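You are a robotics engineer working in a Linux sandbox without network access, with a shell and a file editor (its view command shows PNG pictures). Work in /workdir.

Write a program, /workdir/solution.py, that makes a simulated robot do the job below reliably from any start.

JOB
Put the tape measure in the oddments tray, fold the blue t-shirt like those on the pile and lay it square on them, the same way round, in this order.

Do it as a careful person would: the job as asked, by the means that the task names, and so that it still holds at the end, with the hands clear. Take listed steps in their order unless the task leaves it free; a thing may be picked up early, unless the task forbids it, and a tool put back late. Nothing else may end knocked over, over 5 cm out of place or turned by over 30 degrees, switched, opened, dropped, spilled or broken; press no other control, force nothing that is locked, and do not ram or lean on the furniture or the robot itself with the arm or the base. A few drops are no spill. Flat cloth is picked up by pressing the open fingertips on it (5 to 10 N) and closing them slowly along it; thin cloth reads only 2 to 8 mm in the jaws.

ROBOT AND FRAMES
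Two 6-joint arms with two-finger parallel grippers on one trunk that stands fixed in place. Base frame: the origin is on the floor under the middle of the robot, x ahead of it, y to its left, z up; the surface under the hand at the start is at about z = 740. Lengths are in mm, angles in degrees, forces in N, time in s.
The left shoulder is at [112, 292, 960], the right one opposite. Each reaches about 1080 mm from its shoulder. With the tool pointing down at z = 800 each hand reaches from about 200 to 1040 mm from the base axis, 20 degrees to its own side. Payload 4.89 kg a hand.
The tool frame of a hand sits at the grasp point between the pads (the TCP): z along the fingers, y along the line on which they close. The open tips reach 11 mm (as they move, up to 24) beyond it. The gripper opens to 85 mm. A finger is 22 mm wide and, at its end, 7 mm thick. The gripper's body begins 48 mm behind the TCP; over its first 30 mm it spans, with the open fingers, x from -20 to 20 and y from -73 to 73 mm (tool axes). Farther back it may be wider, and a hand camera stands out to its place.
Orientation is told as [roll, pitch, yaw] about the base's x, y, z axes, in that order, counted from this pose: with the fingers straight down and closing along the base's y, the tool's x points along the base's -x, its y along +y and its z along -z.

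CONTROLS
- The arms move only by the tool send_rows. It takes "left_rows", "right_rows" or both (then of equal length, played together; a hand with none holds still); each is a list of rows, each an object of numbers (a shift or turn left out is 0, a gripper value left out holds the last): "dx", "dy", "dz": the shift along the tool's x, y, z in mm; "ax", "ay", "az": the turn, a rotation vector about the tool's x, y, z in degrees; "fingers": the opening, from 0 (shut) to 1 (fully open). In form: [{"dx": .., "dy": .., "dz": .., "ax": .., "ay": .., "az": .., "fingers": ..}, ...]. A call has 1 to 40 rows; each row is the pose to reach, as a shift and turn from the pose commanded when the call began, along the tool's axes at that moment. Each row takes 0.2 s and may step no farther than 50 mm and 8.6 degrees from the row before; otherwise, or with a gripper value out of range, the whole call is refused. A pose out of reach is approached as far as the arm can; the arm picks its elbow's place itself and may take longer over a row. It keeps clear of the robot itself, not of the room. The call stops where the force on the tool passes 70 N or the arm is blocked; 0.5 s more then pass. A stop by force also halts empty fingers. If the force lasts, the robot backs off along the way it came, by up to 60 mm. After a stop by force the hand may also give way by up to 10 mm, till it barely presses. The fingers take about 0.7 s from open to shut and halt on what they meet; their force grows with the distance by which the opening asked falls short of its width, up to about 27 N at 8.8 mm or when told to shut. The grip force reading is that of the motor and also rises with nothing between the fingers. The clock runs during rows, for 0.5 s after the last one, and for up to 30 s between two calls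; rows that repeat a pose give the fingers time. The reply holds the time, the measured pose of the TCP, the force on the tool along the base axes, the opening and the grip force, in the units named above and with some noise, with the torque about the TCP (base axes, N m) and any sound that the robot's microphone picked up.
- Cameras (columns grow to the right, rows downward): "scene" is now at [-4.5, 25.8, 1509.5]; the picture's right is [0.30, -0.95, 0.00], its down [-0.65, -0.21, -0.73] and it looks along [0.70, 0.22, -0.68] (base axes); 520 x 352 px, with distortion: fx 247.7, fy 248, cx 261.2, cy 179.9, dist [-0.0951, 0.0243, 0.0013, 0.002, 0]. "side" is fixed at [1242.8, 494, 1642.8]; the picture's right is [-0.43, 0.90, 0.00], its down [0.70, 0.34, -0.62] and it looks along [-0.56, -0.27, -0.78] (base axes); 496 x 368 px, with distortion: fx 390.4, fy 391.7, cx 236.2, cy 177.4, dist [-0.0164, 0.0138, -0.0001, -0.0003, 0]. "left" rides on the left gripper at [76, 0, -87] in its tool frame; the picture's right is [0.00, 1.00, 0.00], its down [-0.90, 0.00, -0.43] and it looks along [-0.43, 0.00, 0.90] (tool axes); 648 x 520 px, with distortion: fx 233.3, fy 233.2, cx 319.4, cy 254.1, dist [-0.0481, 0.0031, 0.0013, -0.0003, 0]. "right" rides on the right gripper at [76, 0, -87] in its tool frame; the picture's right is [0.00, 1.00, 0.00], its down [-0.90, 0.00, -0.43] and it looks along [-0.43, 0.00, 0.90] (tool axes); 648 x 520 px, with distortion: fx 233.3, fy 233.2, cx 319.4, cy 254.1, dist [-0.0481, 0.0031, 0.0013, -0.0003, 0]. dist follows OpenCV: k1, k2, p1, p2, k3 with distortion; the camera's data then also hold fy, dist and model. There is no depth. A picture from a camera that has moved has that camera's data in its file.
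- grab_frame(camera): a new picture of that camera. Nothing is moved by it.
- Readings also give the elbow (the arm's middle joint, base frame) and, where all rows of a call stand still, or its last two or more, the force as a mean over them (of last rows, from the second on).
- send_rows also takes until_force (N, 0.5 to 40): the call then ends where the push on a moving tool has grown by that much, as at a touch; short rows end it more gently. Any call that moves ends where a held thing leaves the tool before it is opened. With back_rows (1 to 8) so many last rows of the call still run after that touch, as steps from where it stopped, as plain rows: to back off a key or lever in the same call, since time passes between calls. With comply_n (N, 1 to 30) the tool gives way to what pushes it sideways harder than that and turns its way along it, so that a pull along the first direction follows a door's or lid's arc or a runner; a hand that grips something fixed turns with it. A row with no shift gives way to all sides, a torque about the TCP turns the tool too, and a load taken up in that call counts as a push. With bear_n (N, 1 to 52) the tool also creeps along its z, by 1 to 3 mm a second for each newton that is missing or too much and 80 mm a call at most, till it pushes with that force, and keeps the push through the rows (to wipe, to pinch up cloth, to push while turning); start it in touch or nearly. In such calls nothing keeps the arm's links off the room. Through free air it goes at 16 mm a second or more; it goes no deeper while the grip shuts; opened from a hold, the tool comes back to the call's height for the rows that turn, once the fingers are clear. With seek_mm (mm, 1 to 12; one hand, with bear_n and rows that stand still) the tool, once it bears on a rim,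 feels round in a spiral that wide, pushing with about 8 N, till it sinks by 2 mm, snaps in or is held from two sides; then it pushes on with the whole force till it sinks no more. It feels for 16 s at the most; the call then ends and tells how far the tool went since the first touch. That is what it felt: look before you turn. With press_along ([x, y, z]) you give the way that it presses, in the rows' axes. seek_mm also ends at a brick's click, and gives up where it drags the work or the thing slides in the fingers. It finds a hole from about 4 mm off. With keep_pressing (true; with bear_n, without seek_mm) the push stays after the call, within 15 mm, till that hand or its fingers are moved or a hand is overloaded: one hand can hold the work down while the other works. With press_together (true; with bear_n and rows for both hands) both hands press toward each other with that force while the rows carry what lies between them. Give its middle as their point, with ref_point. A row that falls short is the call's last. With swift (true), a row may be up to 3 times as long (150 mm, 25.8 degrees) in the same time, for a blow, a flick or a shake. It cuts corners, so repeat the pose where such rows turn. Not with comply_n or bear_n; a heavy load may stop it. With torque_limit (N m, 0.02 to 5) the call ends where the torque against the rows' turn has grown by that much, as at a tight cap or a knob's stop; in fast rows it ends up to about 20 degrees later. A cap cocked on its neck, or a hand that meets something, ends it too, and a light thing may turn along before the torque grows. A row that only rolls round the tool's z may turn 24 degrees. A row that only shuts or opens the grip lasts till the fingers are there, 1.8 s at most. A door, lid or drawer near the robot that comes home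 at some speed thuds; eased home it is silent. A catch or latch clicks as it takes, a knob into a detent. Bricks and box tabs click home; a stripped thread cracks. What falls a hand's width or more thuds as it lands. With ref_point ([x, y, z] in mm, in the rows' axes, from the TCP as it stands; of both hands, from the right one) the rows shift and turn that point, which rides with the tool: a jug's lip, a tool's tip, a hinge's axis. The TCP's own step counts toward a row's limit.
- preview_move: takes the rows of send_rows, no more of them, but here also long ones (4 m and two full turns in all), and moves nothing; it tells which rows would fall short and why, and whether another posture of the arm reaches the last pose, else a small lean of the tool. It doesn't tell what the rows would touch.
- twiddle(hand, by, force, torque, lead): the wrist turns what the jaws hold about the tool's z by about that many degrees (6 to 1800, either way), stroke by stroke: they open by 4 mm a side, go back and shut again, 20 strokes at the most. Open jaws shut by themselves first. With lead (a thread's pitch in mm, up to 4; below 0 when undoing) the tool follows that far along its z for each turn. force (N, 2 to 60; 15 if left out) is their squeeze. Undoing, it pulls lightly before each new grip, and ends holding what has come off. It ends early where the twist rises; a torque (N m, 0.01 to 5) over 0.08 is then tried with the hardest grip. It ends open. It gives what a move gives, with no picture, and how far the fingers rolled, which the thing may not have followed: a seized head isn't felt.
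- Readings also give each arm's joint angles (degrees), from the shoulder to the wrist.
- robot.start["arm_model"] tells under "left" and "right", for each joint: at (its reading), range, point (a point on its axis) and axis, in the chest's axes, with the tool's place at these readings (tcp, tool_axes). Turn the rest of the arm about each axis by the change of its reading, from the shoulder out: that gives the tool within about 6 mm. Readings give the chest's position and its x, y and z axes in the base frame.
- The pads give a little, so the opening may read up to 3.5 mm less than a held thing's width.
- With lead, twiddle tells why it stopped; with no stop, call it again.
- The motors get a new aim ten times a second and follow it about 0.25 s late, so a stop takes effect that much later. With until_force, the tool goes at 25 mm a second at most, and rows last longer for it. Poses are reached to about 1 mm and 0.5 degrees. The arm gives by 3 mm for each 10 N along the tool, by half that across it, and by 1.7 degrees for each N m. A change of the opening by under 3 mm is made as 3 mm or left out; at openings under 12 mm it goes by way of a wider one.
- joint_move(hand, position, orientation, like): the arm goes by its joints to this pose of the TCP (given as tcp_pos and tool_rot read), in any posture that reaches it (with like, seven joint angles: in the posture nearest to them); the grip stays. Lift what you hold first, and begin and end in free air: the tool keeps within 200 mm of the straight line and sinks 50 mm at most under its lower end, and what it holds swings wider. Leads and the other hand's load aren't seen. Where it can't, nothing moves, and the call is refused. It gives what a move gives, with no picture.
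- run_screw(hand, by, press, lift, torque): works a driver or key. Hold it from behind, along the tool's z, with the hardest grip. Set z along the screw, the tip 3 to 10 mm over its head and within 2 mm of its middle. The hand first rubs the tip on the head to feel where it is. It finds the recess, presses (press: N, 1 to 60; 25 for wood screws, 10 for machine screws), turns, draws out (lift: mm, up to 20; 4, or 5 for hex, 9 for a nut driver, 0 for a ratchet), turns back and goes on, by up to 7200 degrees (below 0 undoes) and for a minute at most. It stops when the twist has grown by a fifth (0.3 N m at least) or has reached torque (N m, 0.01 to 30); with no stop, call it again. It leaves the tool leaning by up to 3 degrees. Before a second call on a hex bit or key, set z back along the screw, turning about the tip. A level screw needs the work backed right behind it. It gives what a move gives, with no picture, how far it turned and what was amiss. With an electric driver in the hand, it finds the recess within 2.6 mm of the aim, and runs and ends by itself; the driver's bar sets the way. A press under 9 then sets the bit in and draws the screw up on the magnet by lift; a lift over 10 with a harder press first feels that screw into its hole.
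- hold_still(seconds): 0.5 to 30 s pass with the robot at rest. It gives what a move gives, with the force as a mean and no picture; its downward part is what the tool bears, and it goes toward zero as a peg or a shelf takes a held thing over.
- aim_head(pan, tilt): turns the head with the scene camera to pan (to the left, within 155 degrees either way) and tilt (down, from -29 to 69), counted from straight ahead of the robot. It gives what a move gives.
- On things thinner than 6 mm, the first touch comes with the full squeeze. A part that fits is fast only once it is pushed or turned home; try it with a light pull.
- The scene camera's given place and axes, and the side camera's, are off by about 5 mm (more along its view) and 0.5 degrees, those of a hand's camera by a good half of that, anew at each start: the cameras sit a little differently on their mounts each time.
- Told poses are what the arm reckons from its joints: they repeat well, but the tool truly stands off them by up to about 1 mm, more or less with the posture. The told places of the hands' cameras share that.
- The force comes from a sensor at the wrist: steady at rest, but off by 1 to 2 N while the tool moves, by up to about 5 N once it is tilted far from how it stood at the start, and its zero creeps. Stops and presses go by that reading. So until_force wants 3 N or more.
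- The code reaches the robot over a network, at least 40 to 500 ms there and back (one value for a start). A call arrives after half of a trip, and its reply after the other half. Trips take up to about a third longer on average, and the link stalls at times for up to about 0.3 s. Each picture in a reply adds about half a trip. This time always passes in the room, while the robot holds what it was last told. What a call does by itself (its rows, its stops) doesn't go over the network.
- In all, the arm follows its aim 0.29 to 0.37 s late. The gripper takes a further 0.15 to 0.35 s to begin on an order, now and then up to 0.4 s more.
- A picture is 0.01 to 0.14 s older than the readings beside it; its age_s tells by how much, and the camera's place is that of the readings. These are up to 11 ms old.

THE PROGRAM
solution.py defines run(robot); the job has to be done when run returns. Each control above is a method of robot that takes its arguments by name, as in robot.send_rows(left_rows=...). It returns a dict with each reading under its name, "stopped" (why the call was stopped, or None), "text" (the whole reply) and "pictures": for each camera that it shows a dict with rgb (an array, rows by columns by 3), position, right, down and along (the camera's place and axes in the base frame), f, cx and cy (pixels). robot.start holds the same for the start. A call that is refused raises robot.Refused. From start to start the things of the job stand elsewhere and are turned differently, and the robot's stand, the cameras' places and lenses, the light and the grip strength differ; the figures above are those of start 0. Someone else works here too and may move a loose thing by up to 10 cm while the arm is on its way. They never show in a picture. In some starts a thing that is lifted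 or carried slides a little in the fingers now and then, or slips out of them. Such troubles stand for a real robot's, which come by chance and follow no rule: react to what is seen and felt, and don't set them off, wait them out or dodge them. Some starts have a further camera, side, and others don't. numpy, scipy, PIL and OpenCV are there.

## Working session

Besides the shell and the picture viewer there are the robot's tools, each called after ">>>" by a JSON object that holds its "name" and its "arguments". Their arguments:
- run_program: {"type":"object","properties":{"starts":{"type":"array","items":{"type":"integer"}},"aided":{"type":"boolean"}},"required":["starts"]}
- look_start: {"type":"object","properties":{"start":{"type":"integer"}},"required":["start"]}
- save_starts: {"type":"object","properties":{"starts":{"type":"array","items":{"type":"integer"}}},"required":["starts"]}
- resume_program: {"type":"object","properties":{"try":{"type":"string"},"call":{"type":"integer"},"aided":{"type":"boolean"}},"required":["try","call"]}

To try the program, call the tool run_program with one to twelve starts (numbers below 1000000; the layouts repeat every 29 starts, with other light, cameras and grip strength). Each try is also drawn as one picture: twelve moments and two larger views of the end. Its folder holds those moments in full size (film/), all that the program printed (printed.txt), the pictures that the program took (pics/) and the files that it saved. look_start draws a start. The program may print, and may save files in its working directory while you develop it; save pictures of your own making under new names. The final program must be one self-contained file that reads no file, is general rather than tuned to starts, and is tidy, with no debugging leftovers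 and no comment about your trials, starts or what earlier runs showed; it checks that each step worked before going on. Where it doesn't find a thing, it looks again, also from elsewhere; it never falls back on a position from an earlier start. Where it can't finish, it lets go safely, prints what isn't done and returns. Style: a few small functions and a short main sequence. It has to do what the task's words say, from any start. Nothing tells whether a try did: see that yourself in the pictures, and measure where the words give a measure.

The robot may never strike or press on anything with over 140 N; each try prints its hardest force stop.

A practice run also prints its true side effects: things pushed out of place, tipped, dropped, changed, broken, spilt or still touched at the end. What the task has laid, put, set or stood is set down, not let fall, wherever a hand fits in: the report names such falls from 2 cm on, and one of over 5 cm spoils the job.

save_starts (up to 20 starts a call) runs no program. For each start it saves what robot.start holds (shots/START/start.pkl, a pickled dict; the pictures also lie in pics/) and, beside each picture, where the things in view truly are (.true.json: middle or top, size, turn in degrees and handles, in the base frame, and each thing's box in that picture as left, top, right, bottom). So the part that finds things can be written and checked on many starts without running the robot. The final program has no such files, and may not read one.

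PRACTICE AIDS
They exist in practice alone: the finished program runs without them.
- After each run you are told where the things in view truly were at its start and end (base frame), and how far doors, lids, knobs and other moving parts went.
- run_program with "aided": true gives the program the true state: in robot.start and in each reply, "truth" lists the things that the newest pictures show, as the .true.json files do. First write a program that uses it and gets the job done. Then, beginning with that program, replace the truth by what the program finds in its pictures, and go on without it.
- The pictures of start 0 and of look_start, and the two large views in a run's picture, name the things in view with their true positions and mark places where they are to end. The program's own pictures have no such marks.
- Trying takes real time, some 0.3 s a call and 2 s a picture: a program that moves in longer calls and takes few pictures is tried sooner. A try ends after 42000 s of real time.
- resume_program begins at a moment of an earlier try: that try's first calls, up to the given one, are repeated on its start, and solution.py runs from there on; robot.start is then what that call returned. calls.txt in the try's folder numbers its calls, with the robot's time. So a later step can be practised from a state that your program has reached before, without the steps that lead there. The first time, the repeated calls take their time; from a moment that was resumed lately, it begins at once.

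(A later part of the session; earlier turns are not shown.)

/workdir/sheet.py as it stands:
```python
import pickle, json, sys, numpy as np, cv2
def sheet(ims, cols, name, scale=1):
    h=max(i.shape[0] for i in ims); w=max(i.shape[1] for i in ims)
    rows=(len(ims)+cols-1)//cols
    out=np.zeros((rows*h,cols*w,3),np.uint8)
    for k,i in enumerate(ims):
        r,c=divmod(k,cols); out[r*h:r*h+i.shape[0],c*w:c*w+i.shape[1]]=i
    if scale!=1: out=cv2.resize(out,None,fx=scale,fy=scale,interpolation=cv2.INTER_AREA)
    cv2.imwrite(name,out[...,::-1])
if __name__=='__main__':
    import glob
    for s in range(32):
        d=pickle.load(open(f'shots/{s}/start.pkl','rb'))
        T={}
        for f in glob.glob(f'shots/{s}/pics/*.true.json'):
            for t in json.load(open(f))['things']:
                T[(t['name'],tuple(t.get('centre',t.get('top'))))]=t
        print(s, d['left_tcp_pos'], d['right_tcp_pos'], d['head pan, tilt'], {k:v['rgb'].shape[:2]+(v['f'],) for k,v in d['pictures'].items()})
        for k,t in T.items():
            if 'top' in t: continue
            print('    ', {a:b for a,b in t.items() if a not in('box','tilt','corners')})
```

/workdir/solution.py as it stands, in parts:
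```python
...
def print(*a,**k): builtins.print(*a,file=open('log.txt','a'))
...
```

View /workdir/v/t.png

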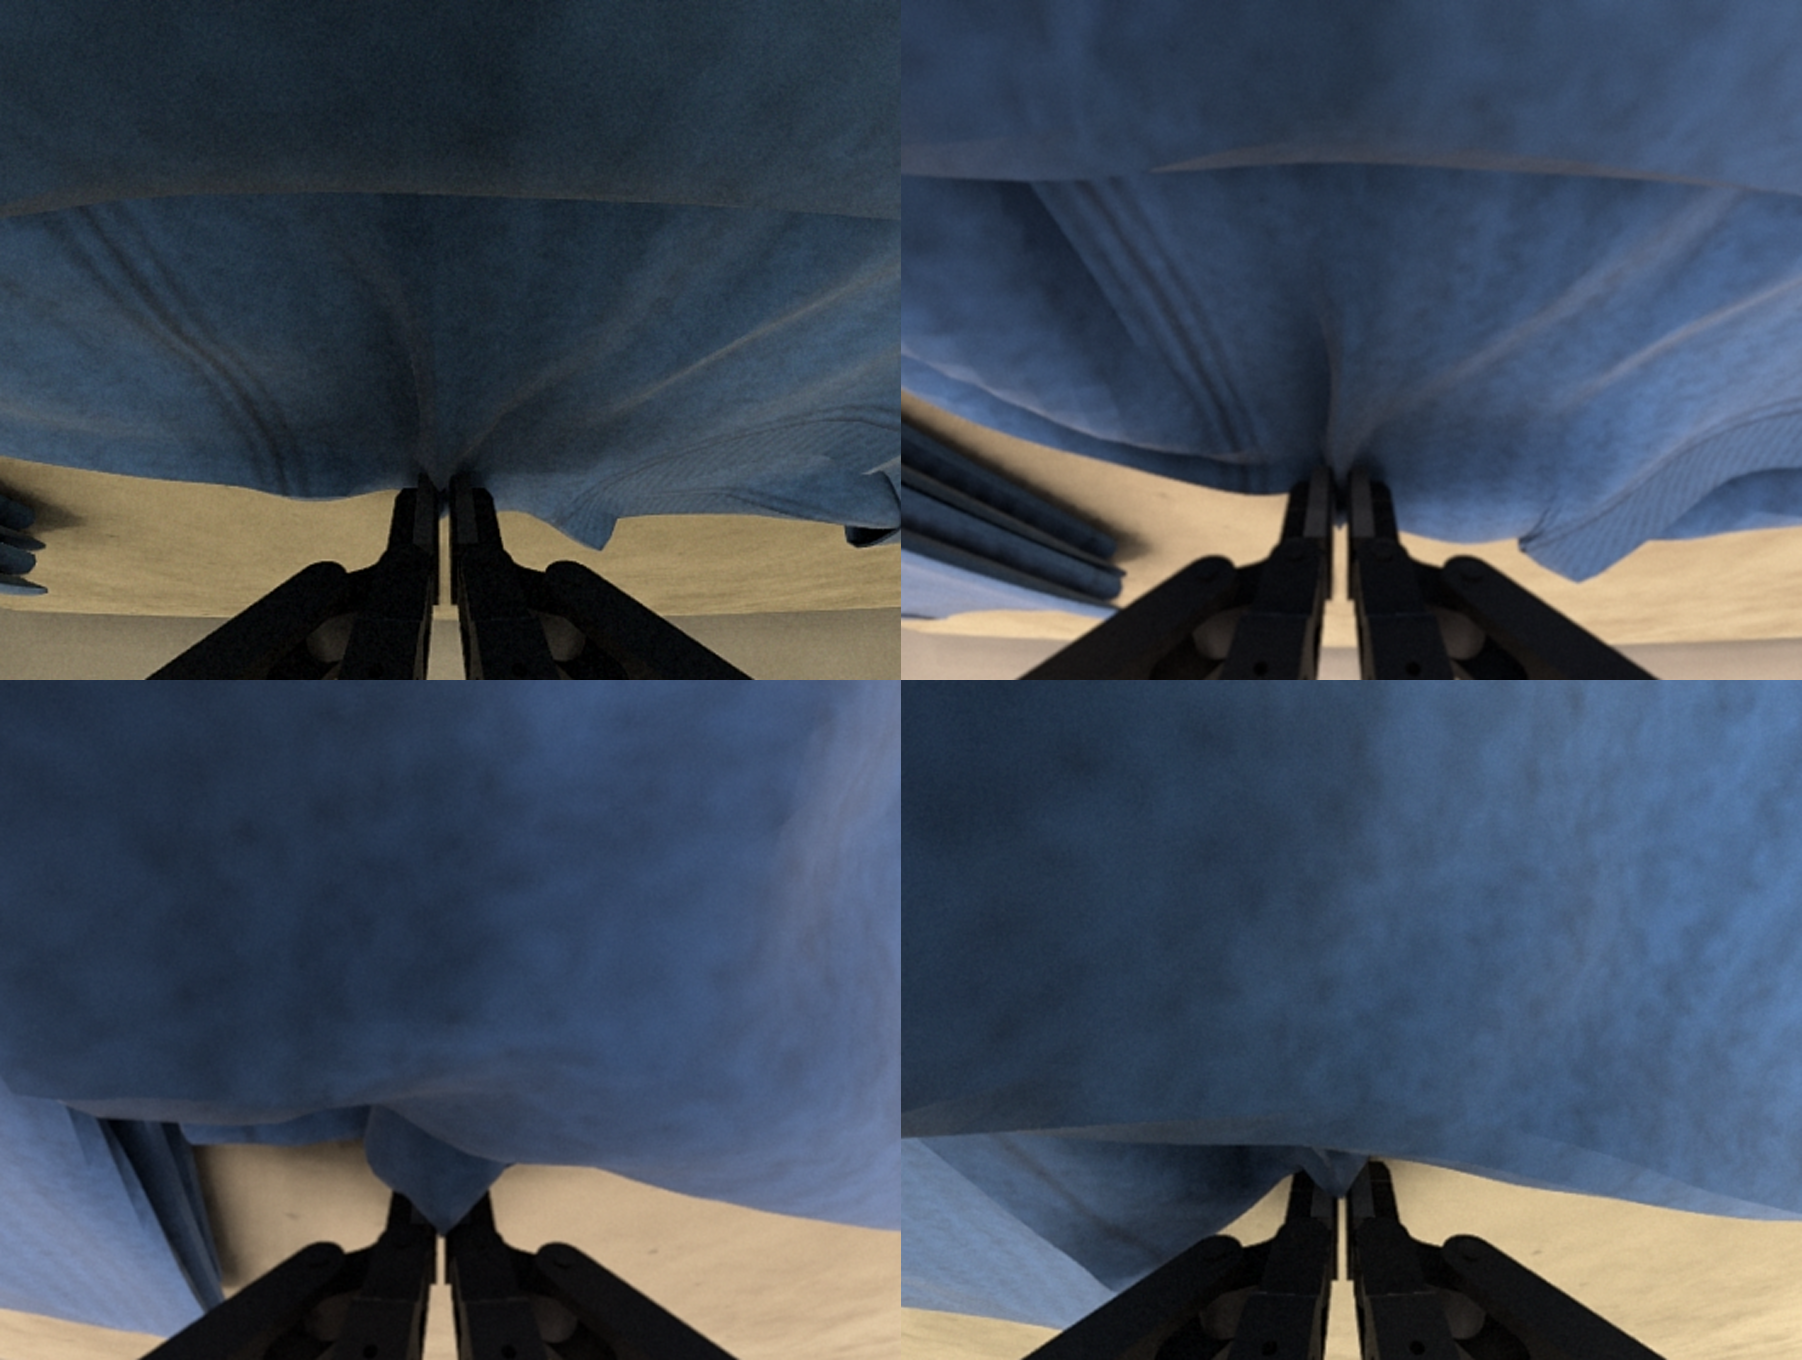

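```bash
cd /workdir; ls; wc -l *.py; cat lib.py; cat body.py
```

```text
arms.py
body.py
eye.py
fake.py
lib.py
mk.py
pics
pics.py
runs
sheet.py
short.py
shots
solution.py
start0
tmp1.py
v
   39 arms.py
  115 body.py
   51 eye.py
   40 fake.py
  144 lib.py
    4 mk.py
   15 pics.py
   21 sheet.py
   10 short.py
  317 solution.py
   12 tmp1.py
  768 total
import numpy as np, cv2, pickle
from scipy.spatial.transform import Rotation as Rot, Slerp
HANDS=('left','right')
DOWN=np.diag([-1.,1.,-1.])
BASE={'left':np.array([60.,420.,960.]),'right':np.array([60.,-420.,960.])}
def unit(v):
    v=np.asarray(v,float); return v/np.linalg.norm(v)
def heading(deg):
    return np.array([np.cos(np.radians(deg)),np.sin(np.radians(deg)),0.])
def tool(yaw=0.,lean=0.,toward=None):
    """yaw about vertical; fingers lean by `lean` deg toward the heading `toward`"""
    toward=yaw if toward is None else toward
    return Rot.from_rotvec(-heading(toward+90)*np.radians(lean)).as_matrix()@Rot.from_euler('z',yaw,degrees=True).as_matrix()@DOWN
def project(pic,P):
    P=np.asarray(P,float); d=P-pic['position']
    z=d@pic['along']; zz=np.maximum(z,1e-3); x=d@pic['right']/zz; y=d@pic['down']/zz
    k1,k2,p1,p2,k3=pic['dist']; r=x*x+y*y; g=1+r*(k1+r*(k2+r*k3))
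    u=pic['f']*(x*g+2*p1*x*y+p2*(r+2*x*x))+pic['cx']; v=pic['fy']*(y*g+p1*(r+2*y*y)+2*p2*x*y)+pic['cy']
    bad=(z<1)|(r>5)
    return np.stack([np.where(bad,-1e4,u),np.where(bad,-1e4,v)],-1)
def rays(pic,uv):
    K=np.array([[pic['f'],0,pic['cx']],[0,pic['fy'],pic['cy']],[0,0,1]])
    n=cv2.undistortPointsIter(np.asarray(uv,float).reshape(-1,1,2),K,np.asarray(pic['dist'],float),None,None,(3,30,1e-8)).reshape(-1,2)
    return n[:,:1]*pic['right']+n[:,1:]*pic['down']+pic['along']
def on_plane(pic,uv,z):
    r=rays(pic,uv); return pic['position']+r*((z-pic['position'][2])/r[:,2:])
def topview(pic,z=742,x=(450,1400),y=(-450,950),mm=1.5):
    xs=np.arange(x[1],x[0],-mm); ys=np.arange(y[1],y[0],-mm)
    X,Y=np.meshgrid(xs,ys,indexing='ij')
    uv=project(pic,np.stack([X,Y,np.full_like(X,z)],-1)).astype(np.float32)
    return cv2.remap(pic['rgb'],uv[...,0],uv[...,1],cv2.INTER_CUBIC)
def grid(im,x=(450,1400),y=(-450,950),mm=1.5,step=100):
    im=im.copy()
    for X in range(-(-x[0]//step)*step,x[1],step):
        r=int((x[1]-X)/mm); cv2.putText(im,str(X),(2,r+4),0,.4,(255,0,0),1)
        for Y in range(-(-y[0]//step)*step,y[1],step):
            c=int((y[1]-Y)/mm); cv2.drawMarker(im,(c,r),(255,0,0),0,5)
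    for Y in range(-(-y[0]//step)*step,y[1],step):
        cv2.putText(im,str(Y),(int((y[1]-Y)/mm)-12,im.shape[0]-4),0,.4,(255,0,0),1)
    return im
class Rig:
    def __init__(s,robot):
        s.robot=robot; s.last=robot.start; s.n=0
        s.grip={h:(1. if robot.start[h+'_finger_gap']>80 else 0. if robot.start[h+'_finger_gap']<12 else robot.start[h+'_finger_gap']/85) for h in HANDS}
    def pos(s,h): return np.array(s.last[h+'_tcp_pos'],float)
    def rot(s,h): return Rot.from_euler('xyz',s.last[h+'_tool_rot'],degrees=True).as_matrix()@DOWN
    def gap(s,h): return s.last[h+'_finger_gap']
    def show(s,tag=''):
        r=s.last
        print(tag,'t=%.1f'%r['t'],r['stopped'],' | '.join('%s %s %s F%s gap %s g%s'%(h[0],r[h+'_tcp_pos'],r[h+'_tool_rot'],r[h+'_force'],r[h+'_finger_gap'],r[h+'_grasp_force']) for h in HANDS),flush=True)
    def send(s,paths,**kw):
        """paths: hand -> list of (p,R,fingers)"""
        n=len(next(iter(paths.values())))
        ref={h:(s.pos(h),s.rot(h)) for h in paths}
        for a in range(0,n,40):
            rows={}
            for h,path in paths.items():
                p0,R0=ref[h]; out=[]
                for p,R,f in path[a:a+40]:
                    d=R0.T@(np.asarray(p,float)-p0); w=np.degrees(Rot.from_matrix(R0.T@R).as_rotvec())
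                    row=dict(zip(('dx','dy','dz','ax','ay','az'),map(float,[*d,*w])))
                    if f is not None: row['fingers']=float(f); s.grip[h]=f
                    out.append(row)
                rows[h+'_rows']=out; ref[h]=(np.asarray(p,float),R)
            s.last=s.robot.send_rows(**rows,**kw)
            if s.last['stopped']: break
        return s.last
    def go(s,step=40.,turn=7.5,hold=0,opts={},**goals):
        """goals: hand -> (p,R[,fingers]) or list of them (same length for both)"""
        goals={h:(g if isinstance(g,list) else [g]) for h,g in goals.items()}
        cur={h:(s.pos(h),s.rot(h)) for h in goals}; paths={h:[] for h in goals}
        for k in range(len(next(iter(goals.values())))):
            seg={}
            for h,g in goals.items():
                p,R,*f=g[k]; p=cur[h][0] if p is None else np.asarray(p,float); R=cur[h][1] if R is None else R
                seg[h]=(p,R,f[0] if f else None,Rot.from_matrix(cur[h][1].T@R).as_rotvec())
            n=max(1,*[int(np.ceil(max(np.linalg.norm(seg[h][0]-cur[h][0])/step,np.degrees(np.linalg.norm(seg[h][3]))/turn))) for h in goals])
            for h,(p,R,f,w) in seg.items():
                for i in range(1,n+1):
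                    paths[h].append((cur[h][0]+(p-cur[h][0])*i/n,cur[h][1]@Rot.from_rotvec(w*i/n).as_matrix(),f))
                cur[h]=(p,R)
        for h in goals: paths[h]+=[paths[h][-1]]*hold
        return s.send(paths,**opts)
    def look(s,cam,name=None):
        r=s.robot.grab_frame(camera=cam); pic=r['pictures'][cam]
        s.truth=r.get('truth')
        if name: pickle.dump(dict(pic,truth=s.truth),open(name+'.pkl','wb'))
        return pic
def thing(truth,name):
    return next(t for t in truth if t['name']==name and 'centre' in t)
def slack(h,p,R):
    """mm by which the arm is short of being stretched straight"""
    W=np.asarray(p,float)-242*R[:,2]-BASE[h]; side=1 if h=='left' else -1
    a=np.arctan2(W[1],W[0])+side*np.arcsin(min(1,134/np.hypot(W[0],W[1])))
    out=np.array([np.cos(a),np.sin(a),0]); n=np.array([-out[1],out[0],0])
    K=W-100*unit(np.cross(R[:,2],n))
    return 816-np.hypot(K@out,K[2])
def leaned(h,p,yaw,toward=None,least=0,most=90,spare=12):
    ls=np.arange(least,most+1,2.); s=np.array([slack(h,p,tool(yaw,l,toward)) for l in ls])
    return tool(yaw,ls[np.argmax(s>=spare)] if (s>=spare).any() else ls[np.argmax(s)],toward)
TIP=24.
def turn_of(R): return Rot.from_matrix(R)
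def tipof(g,h): return g.pos(h)+TIP*g.rot(h)[:,2]
def attitude(h,tip,yaw,toward=None,least=0,most=80,spare=15):
    ls=np.arange(least,most+1,1.); Rs=[tool(yaw,l,toward) for l in ls]
    s=np.array([slack(h,tip-TIP*R[:,2],R) for R in Rs])
    return Rs[np.argmax(s>=spare)] if (s>=spare).any() else Rs[np.argmax(s)]
def glide(g,speed=40.,turn=8.,hold=0,ease=True,opts={},fingers=None,**ways):
    """ways: hand -> list of (tip,R); both hands pass their k-th points together"""
    tips={h:np.array([tipof(g,h)]+[w[0] for w in way],float) for h,way in ways.items()}
    rots={h:Rot.from_matrix(np.array([g.rot(h)]+[w[1] for w in way])) for h,way in ways.items()}
    cost=np.max([np.maximum(np.linalg.norm(np.diff(tips[h],axis=0),axis=1)/speed,np.degrees((rots[h][:-1].inv()*rots[h][1:]).magnitude())/turn) for h in ways],axis=0)+1e-6
    knots=np.r_[0,np.cumsum(cost)]
    n=int(np.ceil(knots[-1]+(2 if ease else 0))); w=np.ones(n)
    if ease and n>=4: w[[0,-1]]=1/3; w[[1,-2]]=2/3
    s=np.minimum(np.cumsum(w)/w.sum()*knots[-1],knots[-1])
    paths={}
    for h in ways:
        P=np.stack([np.interp(s,knots,tips[h][:,i]) for i in range(3)],1); Rs=Slerp(knots,rots[h])(s).as_matrix()
        paths[h]=[(p-TIP*R[:,2],R,fingers) for p,R in zip(P,Rs)]
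        worst=min(slack(h,p,R) for p,R,_ in paths[h])
        if worst<0: print('  short of reach',h,round(worst))
        paths[h]+=[paths[h][-1]]*hold
    return g.send(paths,**opts)
def jaws(g,opening,hands,**kw):
    g.last=g.robot.send_rows(**{h+'_rows':[dict(fingers=float(f)) for f in np.atleast_1d(opening)] for h in hands},**kw)
    return g.last
def shirt(g,tag,cam='side'):
    g.look(cam,tag)
    for t in g.truth or []:
        if t['name']=='blue works t-shirt': print('   ',tag,{k:t[k] for k in ('own_corners','neck','top_z','lies_open','corners')},flush=True); return t

def both(g,W,**kw): return glide(g,left=[w[0] for w in W],right=[w[1] for w in W],**kw)
def blue(rgb):
    f=cv2.GaussianBlur(rgb.astype(np.float32),(0,0),.8)
    return (f[...,2]>1.15*f[...,0]+6)&(f[...,2]>f[...,1])
def seen(pic,P,mask):
    uv=np.round(project(pic,P)).astype(int); H,W=mask.shape
    ok=(uv[...,0]>=0)&(uv[...,0]<W)&(uv[...,1]>=0)&(uv[...,1]<H)
    return ok&mask[uv[...,1].clip(0,H-1),uv[...,0].clip(0,W-1)]
def table_edge(pic):
    f=pic['rgb'].astype(float); green=f[...,1]>f[...,0]*1.05
    xs=np.arange(520,720.); P=np.stack(np.broadcast_arrays(xs[:,None],np.arange(100,500.,10)[None],740.),-1)
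    return xs[np.nonzero(seen(pic,P,green&~blue(pic['rgb'])).mean(1)>.5)[0].max()]+8
STARTS=[0,1,2,3,4,5,7,8,9,11,14,18]
#        swing  zig    pinch  lay
VARS=[  ('A','still','p','w'),('A','drag','p','s'),('B','still','q','w'),('C','drag','r','w'),('A','swing','p','w'),('B','still','r','s'),
        ('A','still','q','s'),('C','drag','q','w'),('A','drag','p','w'),('B','swing','r','s'),('A','still','p','s'),('C','swing','q','w')]
V=np.array; Z=740.
def spin(deg,R): return Rot.from_euler('z',deg,degrees=True).as_matrix()@R
def tilted(h,tip,R0,toward=0,least=0,most=88,spare=24):
    Rs=[Rot.from_rotvec(-heading(toward+90)*np.radians(l)).as_matrix()@R0 for l in np.arange(least,most+.5,1.)]
    s=V([slack(h,tip-TIP*R[:,2],R) for R in Rs])
    return V(tip,float),(Rs[np.argmax(s>=spare)] if (s>=spare).any() else Rs[np.argmax(s)])
def lean_of(R): return np.degrees(np.arccos(min(1,-R[2,2])))
def rise(R): return V([0,0,11*np.hypot(*R[:2,2])])
def pinch(g,opening=.42,**spots):
    glide(g,fingers=opening,speed=48,**{h:[tilted(h,p+[0,0,110],R,most=25,spare=5),(p+[0,0,22],R),(p+[0,0,5]+rise(R),R)] for h,(p,R) in spots.items()}); g.show('down')
    jaws(g,[opening,.3,.16,0,0],list(spots),bear_n=6); g.show('pinch')
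def bearing(h,p): return np.degrees(np.arctan2(*(p-BASE[h])[1::-1]))
def take_tape(g,h,tape,R):
    glide(g,fingers=1,speed=48,**{h:[tilted(h,tape+[0,0,130],R,bearing(h,tape),spare=5)]})
    seen_at=find_tape(g.look(h,'tape_'+h),779); print('tape',tape,seen_at)
    tape=seen_at
    glide(g,speed=40,**{h:[(tape+[0,0,60],R),(tape+[0,0,2]+rise(R),R)]}); jaws(g,[0],[h]); g.show('grip')
    return tipof(g,h)-tape
def set_down(g,h,p,R):
    glide(g,speed=48,**{h:[(tipof(g,h)+[0,0,70],g.rot(h)),(V([p[0],p[1],860]),R),(p+[0,0,14],R)]})
    glide(g,speed=6,ease=False,opts=dict(until_force=4),**{h:[(p-[0,0,6],R)]}); g.show('set')
    jaws(g,[.78],[h]); glide(g,speed=45,**{h:[(p+[0,0,120],R)]})
def tape_away(g,tape,tray,pc,py):
    R=attitude('left',tape+[0,0,60],bearing('left',tape),most=40,spare=8)
    if lean_of(R)>26:
        R=attitude('right',tape+[0,0,60],bearing('right',tape),most=40,spare=8)
        off=take_tape(g,'right',tape,R); tape=pc-110*heading(py)+70*heading(py+90)
        set_down(g,'right',tape+off,R)
        R=attitude('left',tape+[0,0,60],bearing('left',tape),most=40,spare=8)
    glide(g,speed=48,right=[(V([640,-330,1100]),tool(0,10))])
    off=take_tape(g,'left',tape,R); turn=tray[1]+45-bearing('left',tape)
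    set_down(g,'left',tray[0]+[0,0,4]+spin(turn,off),spin(turn,R))
def run(robot):
    g=Rig(robot); sw,zig,pk,lay=VARS[STARTS.index(layout(robot))]; print('variant',sw,zig,pk,lay)
    both(g,[((V([680,420,1130]),tool(0,18)),(V([680,-120,1130]),tool(0,18)))],speed=48)
    pl_=g.look('left','s_left'); pr_=g.look('right','s_right')
    edge=near_edge(pl_)+2; tray=find_tray(pl_); pc,py=find_pile(pr_); pc=pc+7*heading(py)
    (A,yl),(B,yr)=hem_corners(pl_); print('edge',edge,'tray',tray,'pile',pc,py)
    tape_away(g,find_tape(pr_,779),tray,pc,py)
    both(g,[((V([680,480,1050]),tool(0,18)),(V([780,pc[1],1100]),tool(0,18)))],speed=48)
    g.look('left','t_left'); g.look('right','t_right')
    PU,PL=heading(py),heading(py+90)
    side=pc+140*PL+np.linspace(-186,160,30)[:,None]*PU; pile_left=side[side[:,0]<930,1].max()
    pl=A-27*heading(yl+90)+14*heading(yl); pr=B+27*heading(yr+90)+14*heading(yr)
    pinch(g,left=(pl,attitude('left',pl+[0,0,25],yl,most=32,spare=8)),right=(pr,attitude('right',pr+[0,0,25],yr,most=32,spare=8)))
    span=450; cy=max(255,pile_left+205); cx=min(885,60+np.sqrt(975**2-(cy-span/2+420)**2))
    def pose(x,h): return [tilted(hand,V([x,cy+sg*span/2,Z+h]),tool(),least=min(76,15+h/8),spare=12) for hand,sg in(('left',1),('right',-1))]
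    back={'A':240,'B':300,'C':240}[sw]
    both(g,[((pl+[0,0,60],g.rot('left')),(pr+[0,0,60],g.rot('right'))),pose(840,350),pose(cx-back+60,600)],fingers=0,speed=45); g.show('lift')
    x1=edge+75; h1=665-(cx+10-x1)
    rows=[(cx-back+40,620),(cx-back+15,660),(cx-back,690),(cx-back,690)]
    rows+={'A':[(cx-140,686),(cx-37,681),(cx-10,611),(cx-70,539),(cx-150,479),(x1,h1)],
           'B':[(cx-200,686),(cx-80,681),(cx,640),(cx-50,545),(cx-140,485),(x1,h1)],
           'C':[(cx-120,688),(cx,684),(cx-10,640),(cx-60,545),(cx-140,485),(x1,h1)]}[sw]
    W=[pose(*r) for r in rows]
    g.send({h:[(w[k][0]-TIP*w[k][1][:,2],w[k][1],None) for w in W] for k,h in enumerate(HANDS)},swift=True); g.show('laid'); shirt(g,'b')
    x2=edge+28; b=(h1-(x1-x2))/2
    both(g,[pose(x1+b,h1-b-10),pose(x2,14)],speed=42); jaws(g,.4,HANDS); g.show('pleat')
    both(g,[[(tipof(g,h)+[-15,0,60],g.rot(h)) for h in HANDS],((V([660,cy+170,1050]),tool(0,18)),tilted('right',V([750,cy-130,1040]),tool(0,18)))],speed=48)
    pr_=g.look('right','c_right'); pl_=g.look('left','c_left'); t=shirt(g,'c')
    m=cloth(chart(pr_,744))&(XS>edge-15); P=spots(m)
    ys=t['neck'][1]-148
    far=P[abs(P[:,1]-ys)<12,0].max(); S=V([far-15,ys,Z])
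    band=P[(P[:,1]>cy-260)&(P[:,1]<cy-60)&(P[:,1]>pile_left+12)]; near=band[abs(band[:,1]-(cy-148))<20,0].min()
    yh=band[band[:,0]<near+35,1].min()+90; H=V([max(edge+13,P[abs(P[:,1]-yh)<12,0].min()+14),yh,Z]); print('S',S,'H',H)
    RH=tool(0,10); RS=attitude('right',S+[0,0,25],15,most=34,spare=8)
    pinch(g,left=(H,RH),right=(S,RS)); g.look('right','e_right')
    xn=edge+32; d=575; yS=min(tray[0][1]-75-590,pile_left+45); ym=yS+295
    def line(x,h,d,th=-90,y=None,least=0):
        c=V([x,ym if y is None else y,Z+h]); return [tilted('left',c-d/2*heading(th),spin(th,RH),least=least),tilted('right',c+d/2*heading(th),spin(th,RS),10,least=least,spare=40)]
    x0={'still':xn+110,'drag':xn+30,'swing':xn+10}[zig]
    W=[((H+[0,0,80],RH),tilted('right',S+[-15,0,80],RS,20,spare=5)),line(690,300,430,-35,ys+50),line(x0,480,d-10)]
    both(g,W,fingers=0,speed=42,hold=1); g.show('line')
    r=tipof(g,'right'); glide(g,speed=5,ease=False,opts=dict(until_force=4),right=[(r-[0,45,0],g.rot('right'))]); g.show('taut')
    d=tipof(g,'left')[1]-tipof(g,'right')[1]-2; ym=min(ym,tray[0][1]-72-d/2); print('span',d)
    shirt(g,'f'); g.look('scene','f_scene')
    if zig=='still': both(g,[line(x0+5,445,d),line(xn+290,272,d)],speed=35)
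    elif zig=='drag': both(g,[line(x0+30,445,d),line(xn+320,290,d)],speed=35)
    else: both(g,[line(x0+60,450,d),line(xn+300,285,d)],speed=70,turn=15,opts=dict(swift=True))
    g.show('half'); shirt(g,'g')
    W=[line(xn+170,160,d,least=10),line(xn+50,40,d,least=15),line(xn+8,16,d,least=15)]
    rel=W[-1][1][0]-pc
    if abs(rel@PU)<186+40 and abs(rel@PL)<140+30:
        for w in W[-2:]: w[1][0][2]+=40
    both(g,W,speed=35); g.show('strip'); yS=tipof(g,'right')[1]; yf=yS+342
    jaws(g,.3,HANDS)
    both(g,[[(tipof(g,h)+[-15,0,60],g.rot(h)) for h in HANDS],((V([800,yf+130,1050]),tool(-10,18)),tilted('right',V([750,yf-270,1050]),tool(-10,18)))],speed=48); g.show('off')
    shirt(g,'i'); pl_=g.look('left','i_left'); g.look('right','i_right')
    P=spots(cloth(chart(pl_,755))&(XS>edge-20)&(XS<1080)); c=P[abs(P[:,1]-yf)<15,0]
    x_near,x_far=(c.min(),c.max()) if len(c) else (xn,xn+286); x_far=min(x_far,x_near+330); print('strip',x_near,x_far,yf)
    ins={'p':24,'q':12,'r':45}[pk]; F=V([x_far-ins,yf,Z+4]); N=V([max(edge+14,x_near+ins),yf,Z+4])
    if pk=='q': RF=tilted('left',F+[0,0,25],tool(-90,10),0,most=10,spare=8)[1]; RN=attitude('right',N+[0,0,25],75,most=34,spare=8)
    else:
        RF=attitude('left',F+[0,0,25],0,least=10,most=30,spare=8); RN=attitude('right',N+[0,0,25],20,35,least=18 if pk=='r' else 5,most=34,spare=8)
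        if pk=='r' and abs(slack('right',N+[0,0,25],RN))>60: RN=attitude('right',N+[0,0,25],10,least=18,most=34,spare=8)
    pinch(g,.5,left=(F,RF),right=(N,RN)); g.look('scene','j_scene')
    w=F[0]-N[0]+(6 if pk!='q' else 0)
    def bar(c,th,least=(0,0)):
        return [tilted(h,c+sg*w/2*heading(th+90),spin(th+90,R),th+(-15 if sg>0 else 0) if th>-30 else 30,least=l,spare=10 if th>-30 else 30) for h,sg,R,l in(('left',1,RF,least[0]),('right',-1,RN,least[1]))]
    near=pc-186*PU
    def over(u,h,least=0): return bar(near+u*PU+[0,0,h],py,(max(least,min(30,8+h/10)),min(45,8+h/8)))
    umax=max(u for u in range(200,400,5) if all(slack(h,p-TIP*R[:,2],R)>=8 for h,(p,R) in zip(HANDS,over(u,385))) or u==200); print('umax',umax)
    M=(F+N)/2; u1=min(umax,330); u0=umax-100 if lay=='s' else u1-170; top=lean_of(over(u1,392)[0][1])
    both(g,[bar(M+[0,0,80],-90),bar(V([M[0]-20,yf-80,Z+400]),-70),over(u0,410,top-20)],fingers=0,speed=45,hold=2); g.show('hang'); shirt(g,'k'); g.look('scene','k_scene')
    if lay=='s': both(g,[over(umax,395),over(umax-10,360),over(min(umax-30,250),250),over(55,48),over(10,18)],speed=38)
    else:
        W=[over(*r,top-dl) for r,dl in zip([(u0+80,402),(u1,392),(u1-10,325),(min(235,u1-45),255),(185,190),(140,138),(100,95),(65,58),(40,35),(20,22),(10,18)],[8,0,8,20,32,44,56,68,80,90,90])]
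        g.send({h:[(q[k][0]-TIP*q[k][1][:,2],q[k][1],None) for q in W] for k,h in enumerate(HANDS)},swift=True)
    g.show('on pile'); shirt(g,'l'); jaws(g,.35,HANDS)
    both(g,[[(tipof(g,h)+[-15,0,60],g.rot(h)) for h in HANDS],((V([700,pc[1]+330,1050]),tool(-20,18)),(V([pc[0]-60,pc[1],1100]),tool(0,22)))],speed=48); g.show('end')
    shirt(g,'m'); g.look('left','m_left'); g.look('right','m_right')
```

```bash
cd /workdir; cat eye.py; cat mk.py; cat pics.py; cat short.py; nproc; free -m; python3 -c "import mujoco; print(mujoco.__version__)"; which gcc g++ cc clang; python3 -c "import numba" 
```

```text
TABLE=740.
CELL=2.
XS,YS=np.meshgrid(np.arange(480,1300,CELL),np.arange(-480,960,CELL),indexing='ij')
def chart(pic,z):
    """the picture laid on the level plane z, as float colours; black where the plane is not seen"""
    uv=project(pic,np.stack([XS,YS,np.full_like(XS,z)],-1)).astype(np.float32)
    return cv2.remap(cv2.GaussianBlur(pic['rgb'].astype(np.float32),(0,0),.6),uv[...,0],uv[...,1],cv2.INTER_LINEAR)
def disc(mm):
    n=int(mm/CELL)|1; return cv2.getStructuringElement(cv2.MORPH_ELLIPSE,(n,n))
def opened(mask,mm): return cv2.morphologyEx(mask.astype(np.uint8),cv2.MORPH_OPEN,disc(mm))>0
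def blobs(mask,least):
    lab,n=ndi.label(mask); area=ndi.sum(mask,lab,range(1,n+1))*CELL**2
    return [lab==i+1 for i in np.argsort(-area) if area[i]>least]
def spots(mask): return np.stack([XS[mask],YS[mask]],1)
def blueness(im): return (im[...,2]-im[...,0])/(im[...,2]+im[...,0]+8)
def cloth(im): return opened(ndi.binary_fill_holes((blueness(im)>.1)&(im[...,2]>1.08*im[...,1])),8)
def find_tape(pic,z):
    im=chart(pic,z+11); yellow=(blueness(im)<-.42)&(im[...,1]>.55*im[...,0])&(im[...,0]>50)
    for b in blobs(opened(ndi.binary_fill_holes(yellow),30),1500):
        if b.sum()*CELL**2<6000: return np.r_[spots(b).mean(0),z]
def table_top(im):
    tone=blueness(im); warm=(im[...,0]>im[...,1])&(tone<-.06)&(im[...,0]>50)
    mid=np.median(tone[warm&(XS>650)&(abs(YS-300)<450)])
    top=blobs(opened(warm&(tone<mid*.7),14),1e4)[0]
    hull=np.zeros(top.shape,np.uint8); cv2.fillConvexPoly(hull,cv2.convexHull(cv2.findNonZero(top.astype(np.uint8))),1)
    return hull>0,mid
def find_tray(pic):
    im=chart(pic,TABLE+12); top,mid=table_top(im); tone=blueness(im)
    grey=top&(XS<1100)&(tone>mid*.62)&(tone<.08)&~ndi.binary_dilation(cloth(im),disc(20))
    for b in blobs(opened(ndi.binary_fill_holes(cv2.morphologyEx(grey.astype(np.uint8),cv2.MORPH_CLOSE,disc(10))),50),7000):
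        c,size,turn=cv2.minAreaRect(spots(b).astype(np.float32))
        if 85<min(size) and max(size)<150 and np.median(im[b])>.3*np.median(im[top]):
            box=cv2.minAreaRect(spots(ndi.binary_dilation(b,disc(24))&grey).astype(np.float32))
            return np.r_[spots(b).mean(0),TABLE],(box[2]+45)%90-45
def near_edge(pic):
    im=chart(pic,TABLE); top,_=table_top(im); band=abs(YS[0]-300)<200
    return float(np.median(XS[top[:,band].argmax(0),0]))
def hem_corners(pic,pile=None):
    masks=blobs(cloth(chart(pic,TABLE+2))&(XS>560),4e4)
    m=max(masks,key=lambda b: spots(b)[:,1].mean()); P=spots(m)
    H=cv2.convexHull(P.astype(np.float32))[:,0]; D=np.linalg.norm(H[:,None]-H[None],axis=2)
    ends=sorted(H[list(np.unravel_index(D.argmax(),D.shape))],key=lambda p:-p[1]); out=[]
    for c,side in zip(ends,(1,-1)):
        inward=P[np.linalg.norm(P-c,axis=1)<55].mean(0)-c
        out.append((np.r_[c-5*unit(inward),TABLE],np.degrees(np.arctan2(inward[1],inward[0]))+45*side))
    return out
def find_pile(pic,z=760.):
    masks=blobs(cloth(chart(pic,z))&(XS>560),4e4)
    m=min(masks,key=lambda b: spots(b)[:,1].mean()); P=spots(m)
    c,size,turn=cv2.minAreaRect(P.astype(np.float32)); t=(turn+45)%90-45
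    return np.r_[c,779],t
import pickle,sys
sig={s:pickle.load(open(f'/workdir/shots/{s}/start.pkl','rb'))['left_tcp_pos'] for s in range(29)}
src=open('lib.py').read()+'from scipy import ndimage as ndi\n'+open('eye.py').read()+f"\nSIG={sig}\ndef layout(robot): return min(SIG,key=lambda s: np.linalg.norm(np.subtract(SIG[s],robot.start['left_tcp_pos'])))\n"+"import builtins\nnp.set_printoptions(precision=1,suppress=True)\ndef print(*a,**k): builtins.print(*a,file=open('log.txt','a'))\n"+open('body.py').read()
open('solution.py','w').write(src)
import pickle,numpy as np,os,sys,cv2
from lib import *
from sheet import sheet
run=sys.argv[1]; names=sys.argv[2].split(','); cols=int(sys.argv[3]); scale=float(sys.argv[4]); ims=[]
for s in sys.argv[5:]:
    for n in names:
        top=n.startswith('^'); f=f'runs/{run}_start{s}/{n.lstrip("^")}.pkl'
        if not os.path.exists(f): im=np.zeros((10,10,3),np.uint8)
        else:
            p=pickle.load(open(f,'rb')); kw=dict(x=(550,1150),y=(-350,750),mm=1.8)
            if n.startswith('^^'): kw=dict(x=(580,1180),y=(-400,200),mm=1.25)
            im=grid(topview(p,775 if n.startswith('^^') else 748,**kw),**kw) if top else p['rgb'].copy()
            cv2.putText(im,f'{s} {n}',(40,20),0,.6,(255,255,0),2)
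        ims.append(im)
sheet(ims,cols,'v/t.png',scale)
import re,sys
run=sys.argv[1]; tags=sys.argv[2].split(',')
for s in sys.argv[3:]:
    print('==',s)
    for l in open(f'runs/{run}_start{s}/log.txt'):
        w=l.split()
        if w and (w[0] in tags or tags==['all']):
            if '{' in l: l=re.sub(r", 'corners'.*",'',l).replace('.0','').replace("'",'')
            l=re.sub(r'(\d)\.\d(?=[,\]])',r'\1',l).replace(', ',',').replace('None ','')
            print(l.rstrip()[:260])
2
               total        used        free      shared  buff/cache   available
Mem:            3984         343        3475          13         386        3641
Swap:              0           0           0
3.10.0which: no gcc in (/usr/local/sbin:/usr/local/bin:/usr/sbin:/usr/bin:/sbin:/bin)
which: no g++ in (/usr/local/sbin:/usr/local/bin:/usr/sbin:/usr/bin:/sbin:/bin)
which: no cc in (/usr/local/sbin:/usr/local/bin:/usr/sbin:/usr/bin:/sbin:/bin)
which: no clang in (/usr/local/sbin:/usr/local/bin:/usr/sbin:/usr/bin:/sbin:/bin)
Traceback (most recent call last):
  File "<string>", line 1, in <module>
    import numba
ModuleNotFoundError: No module named 'numba'
```

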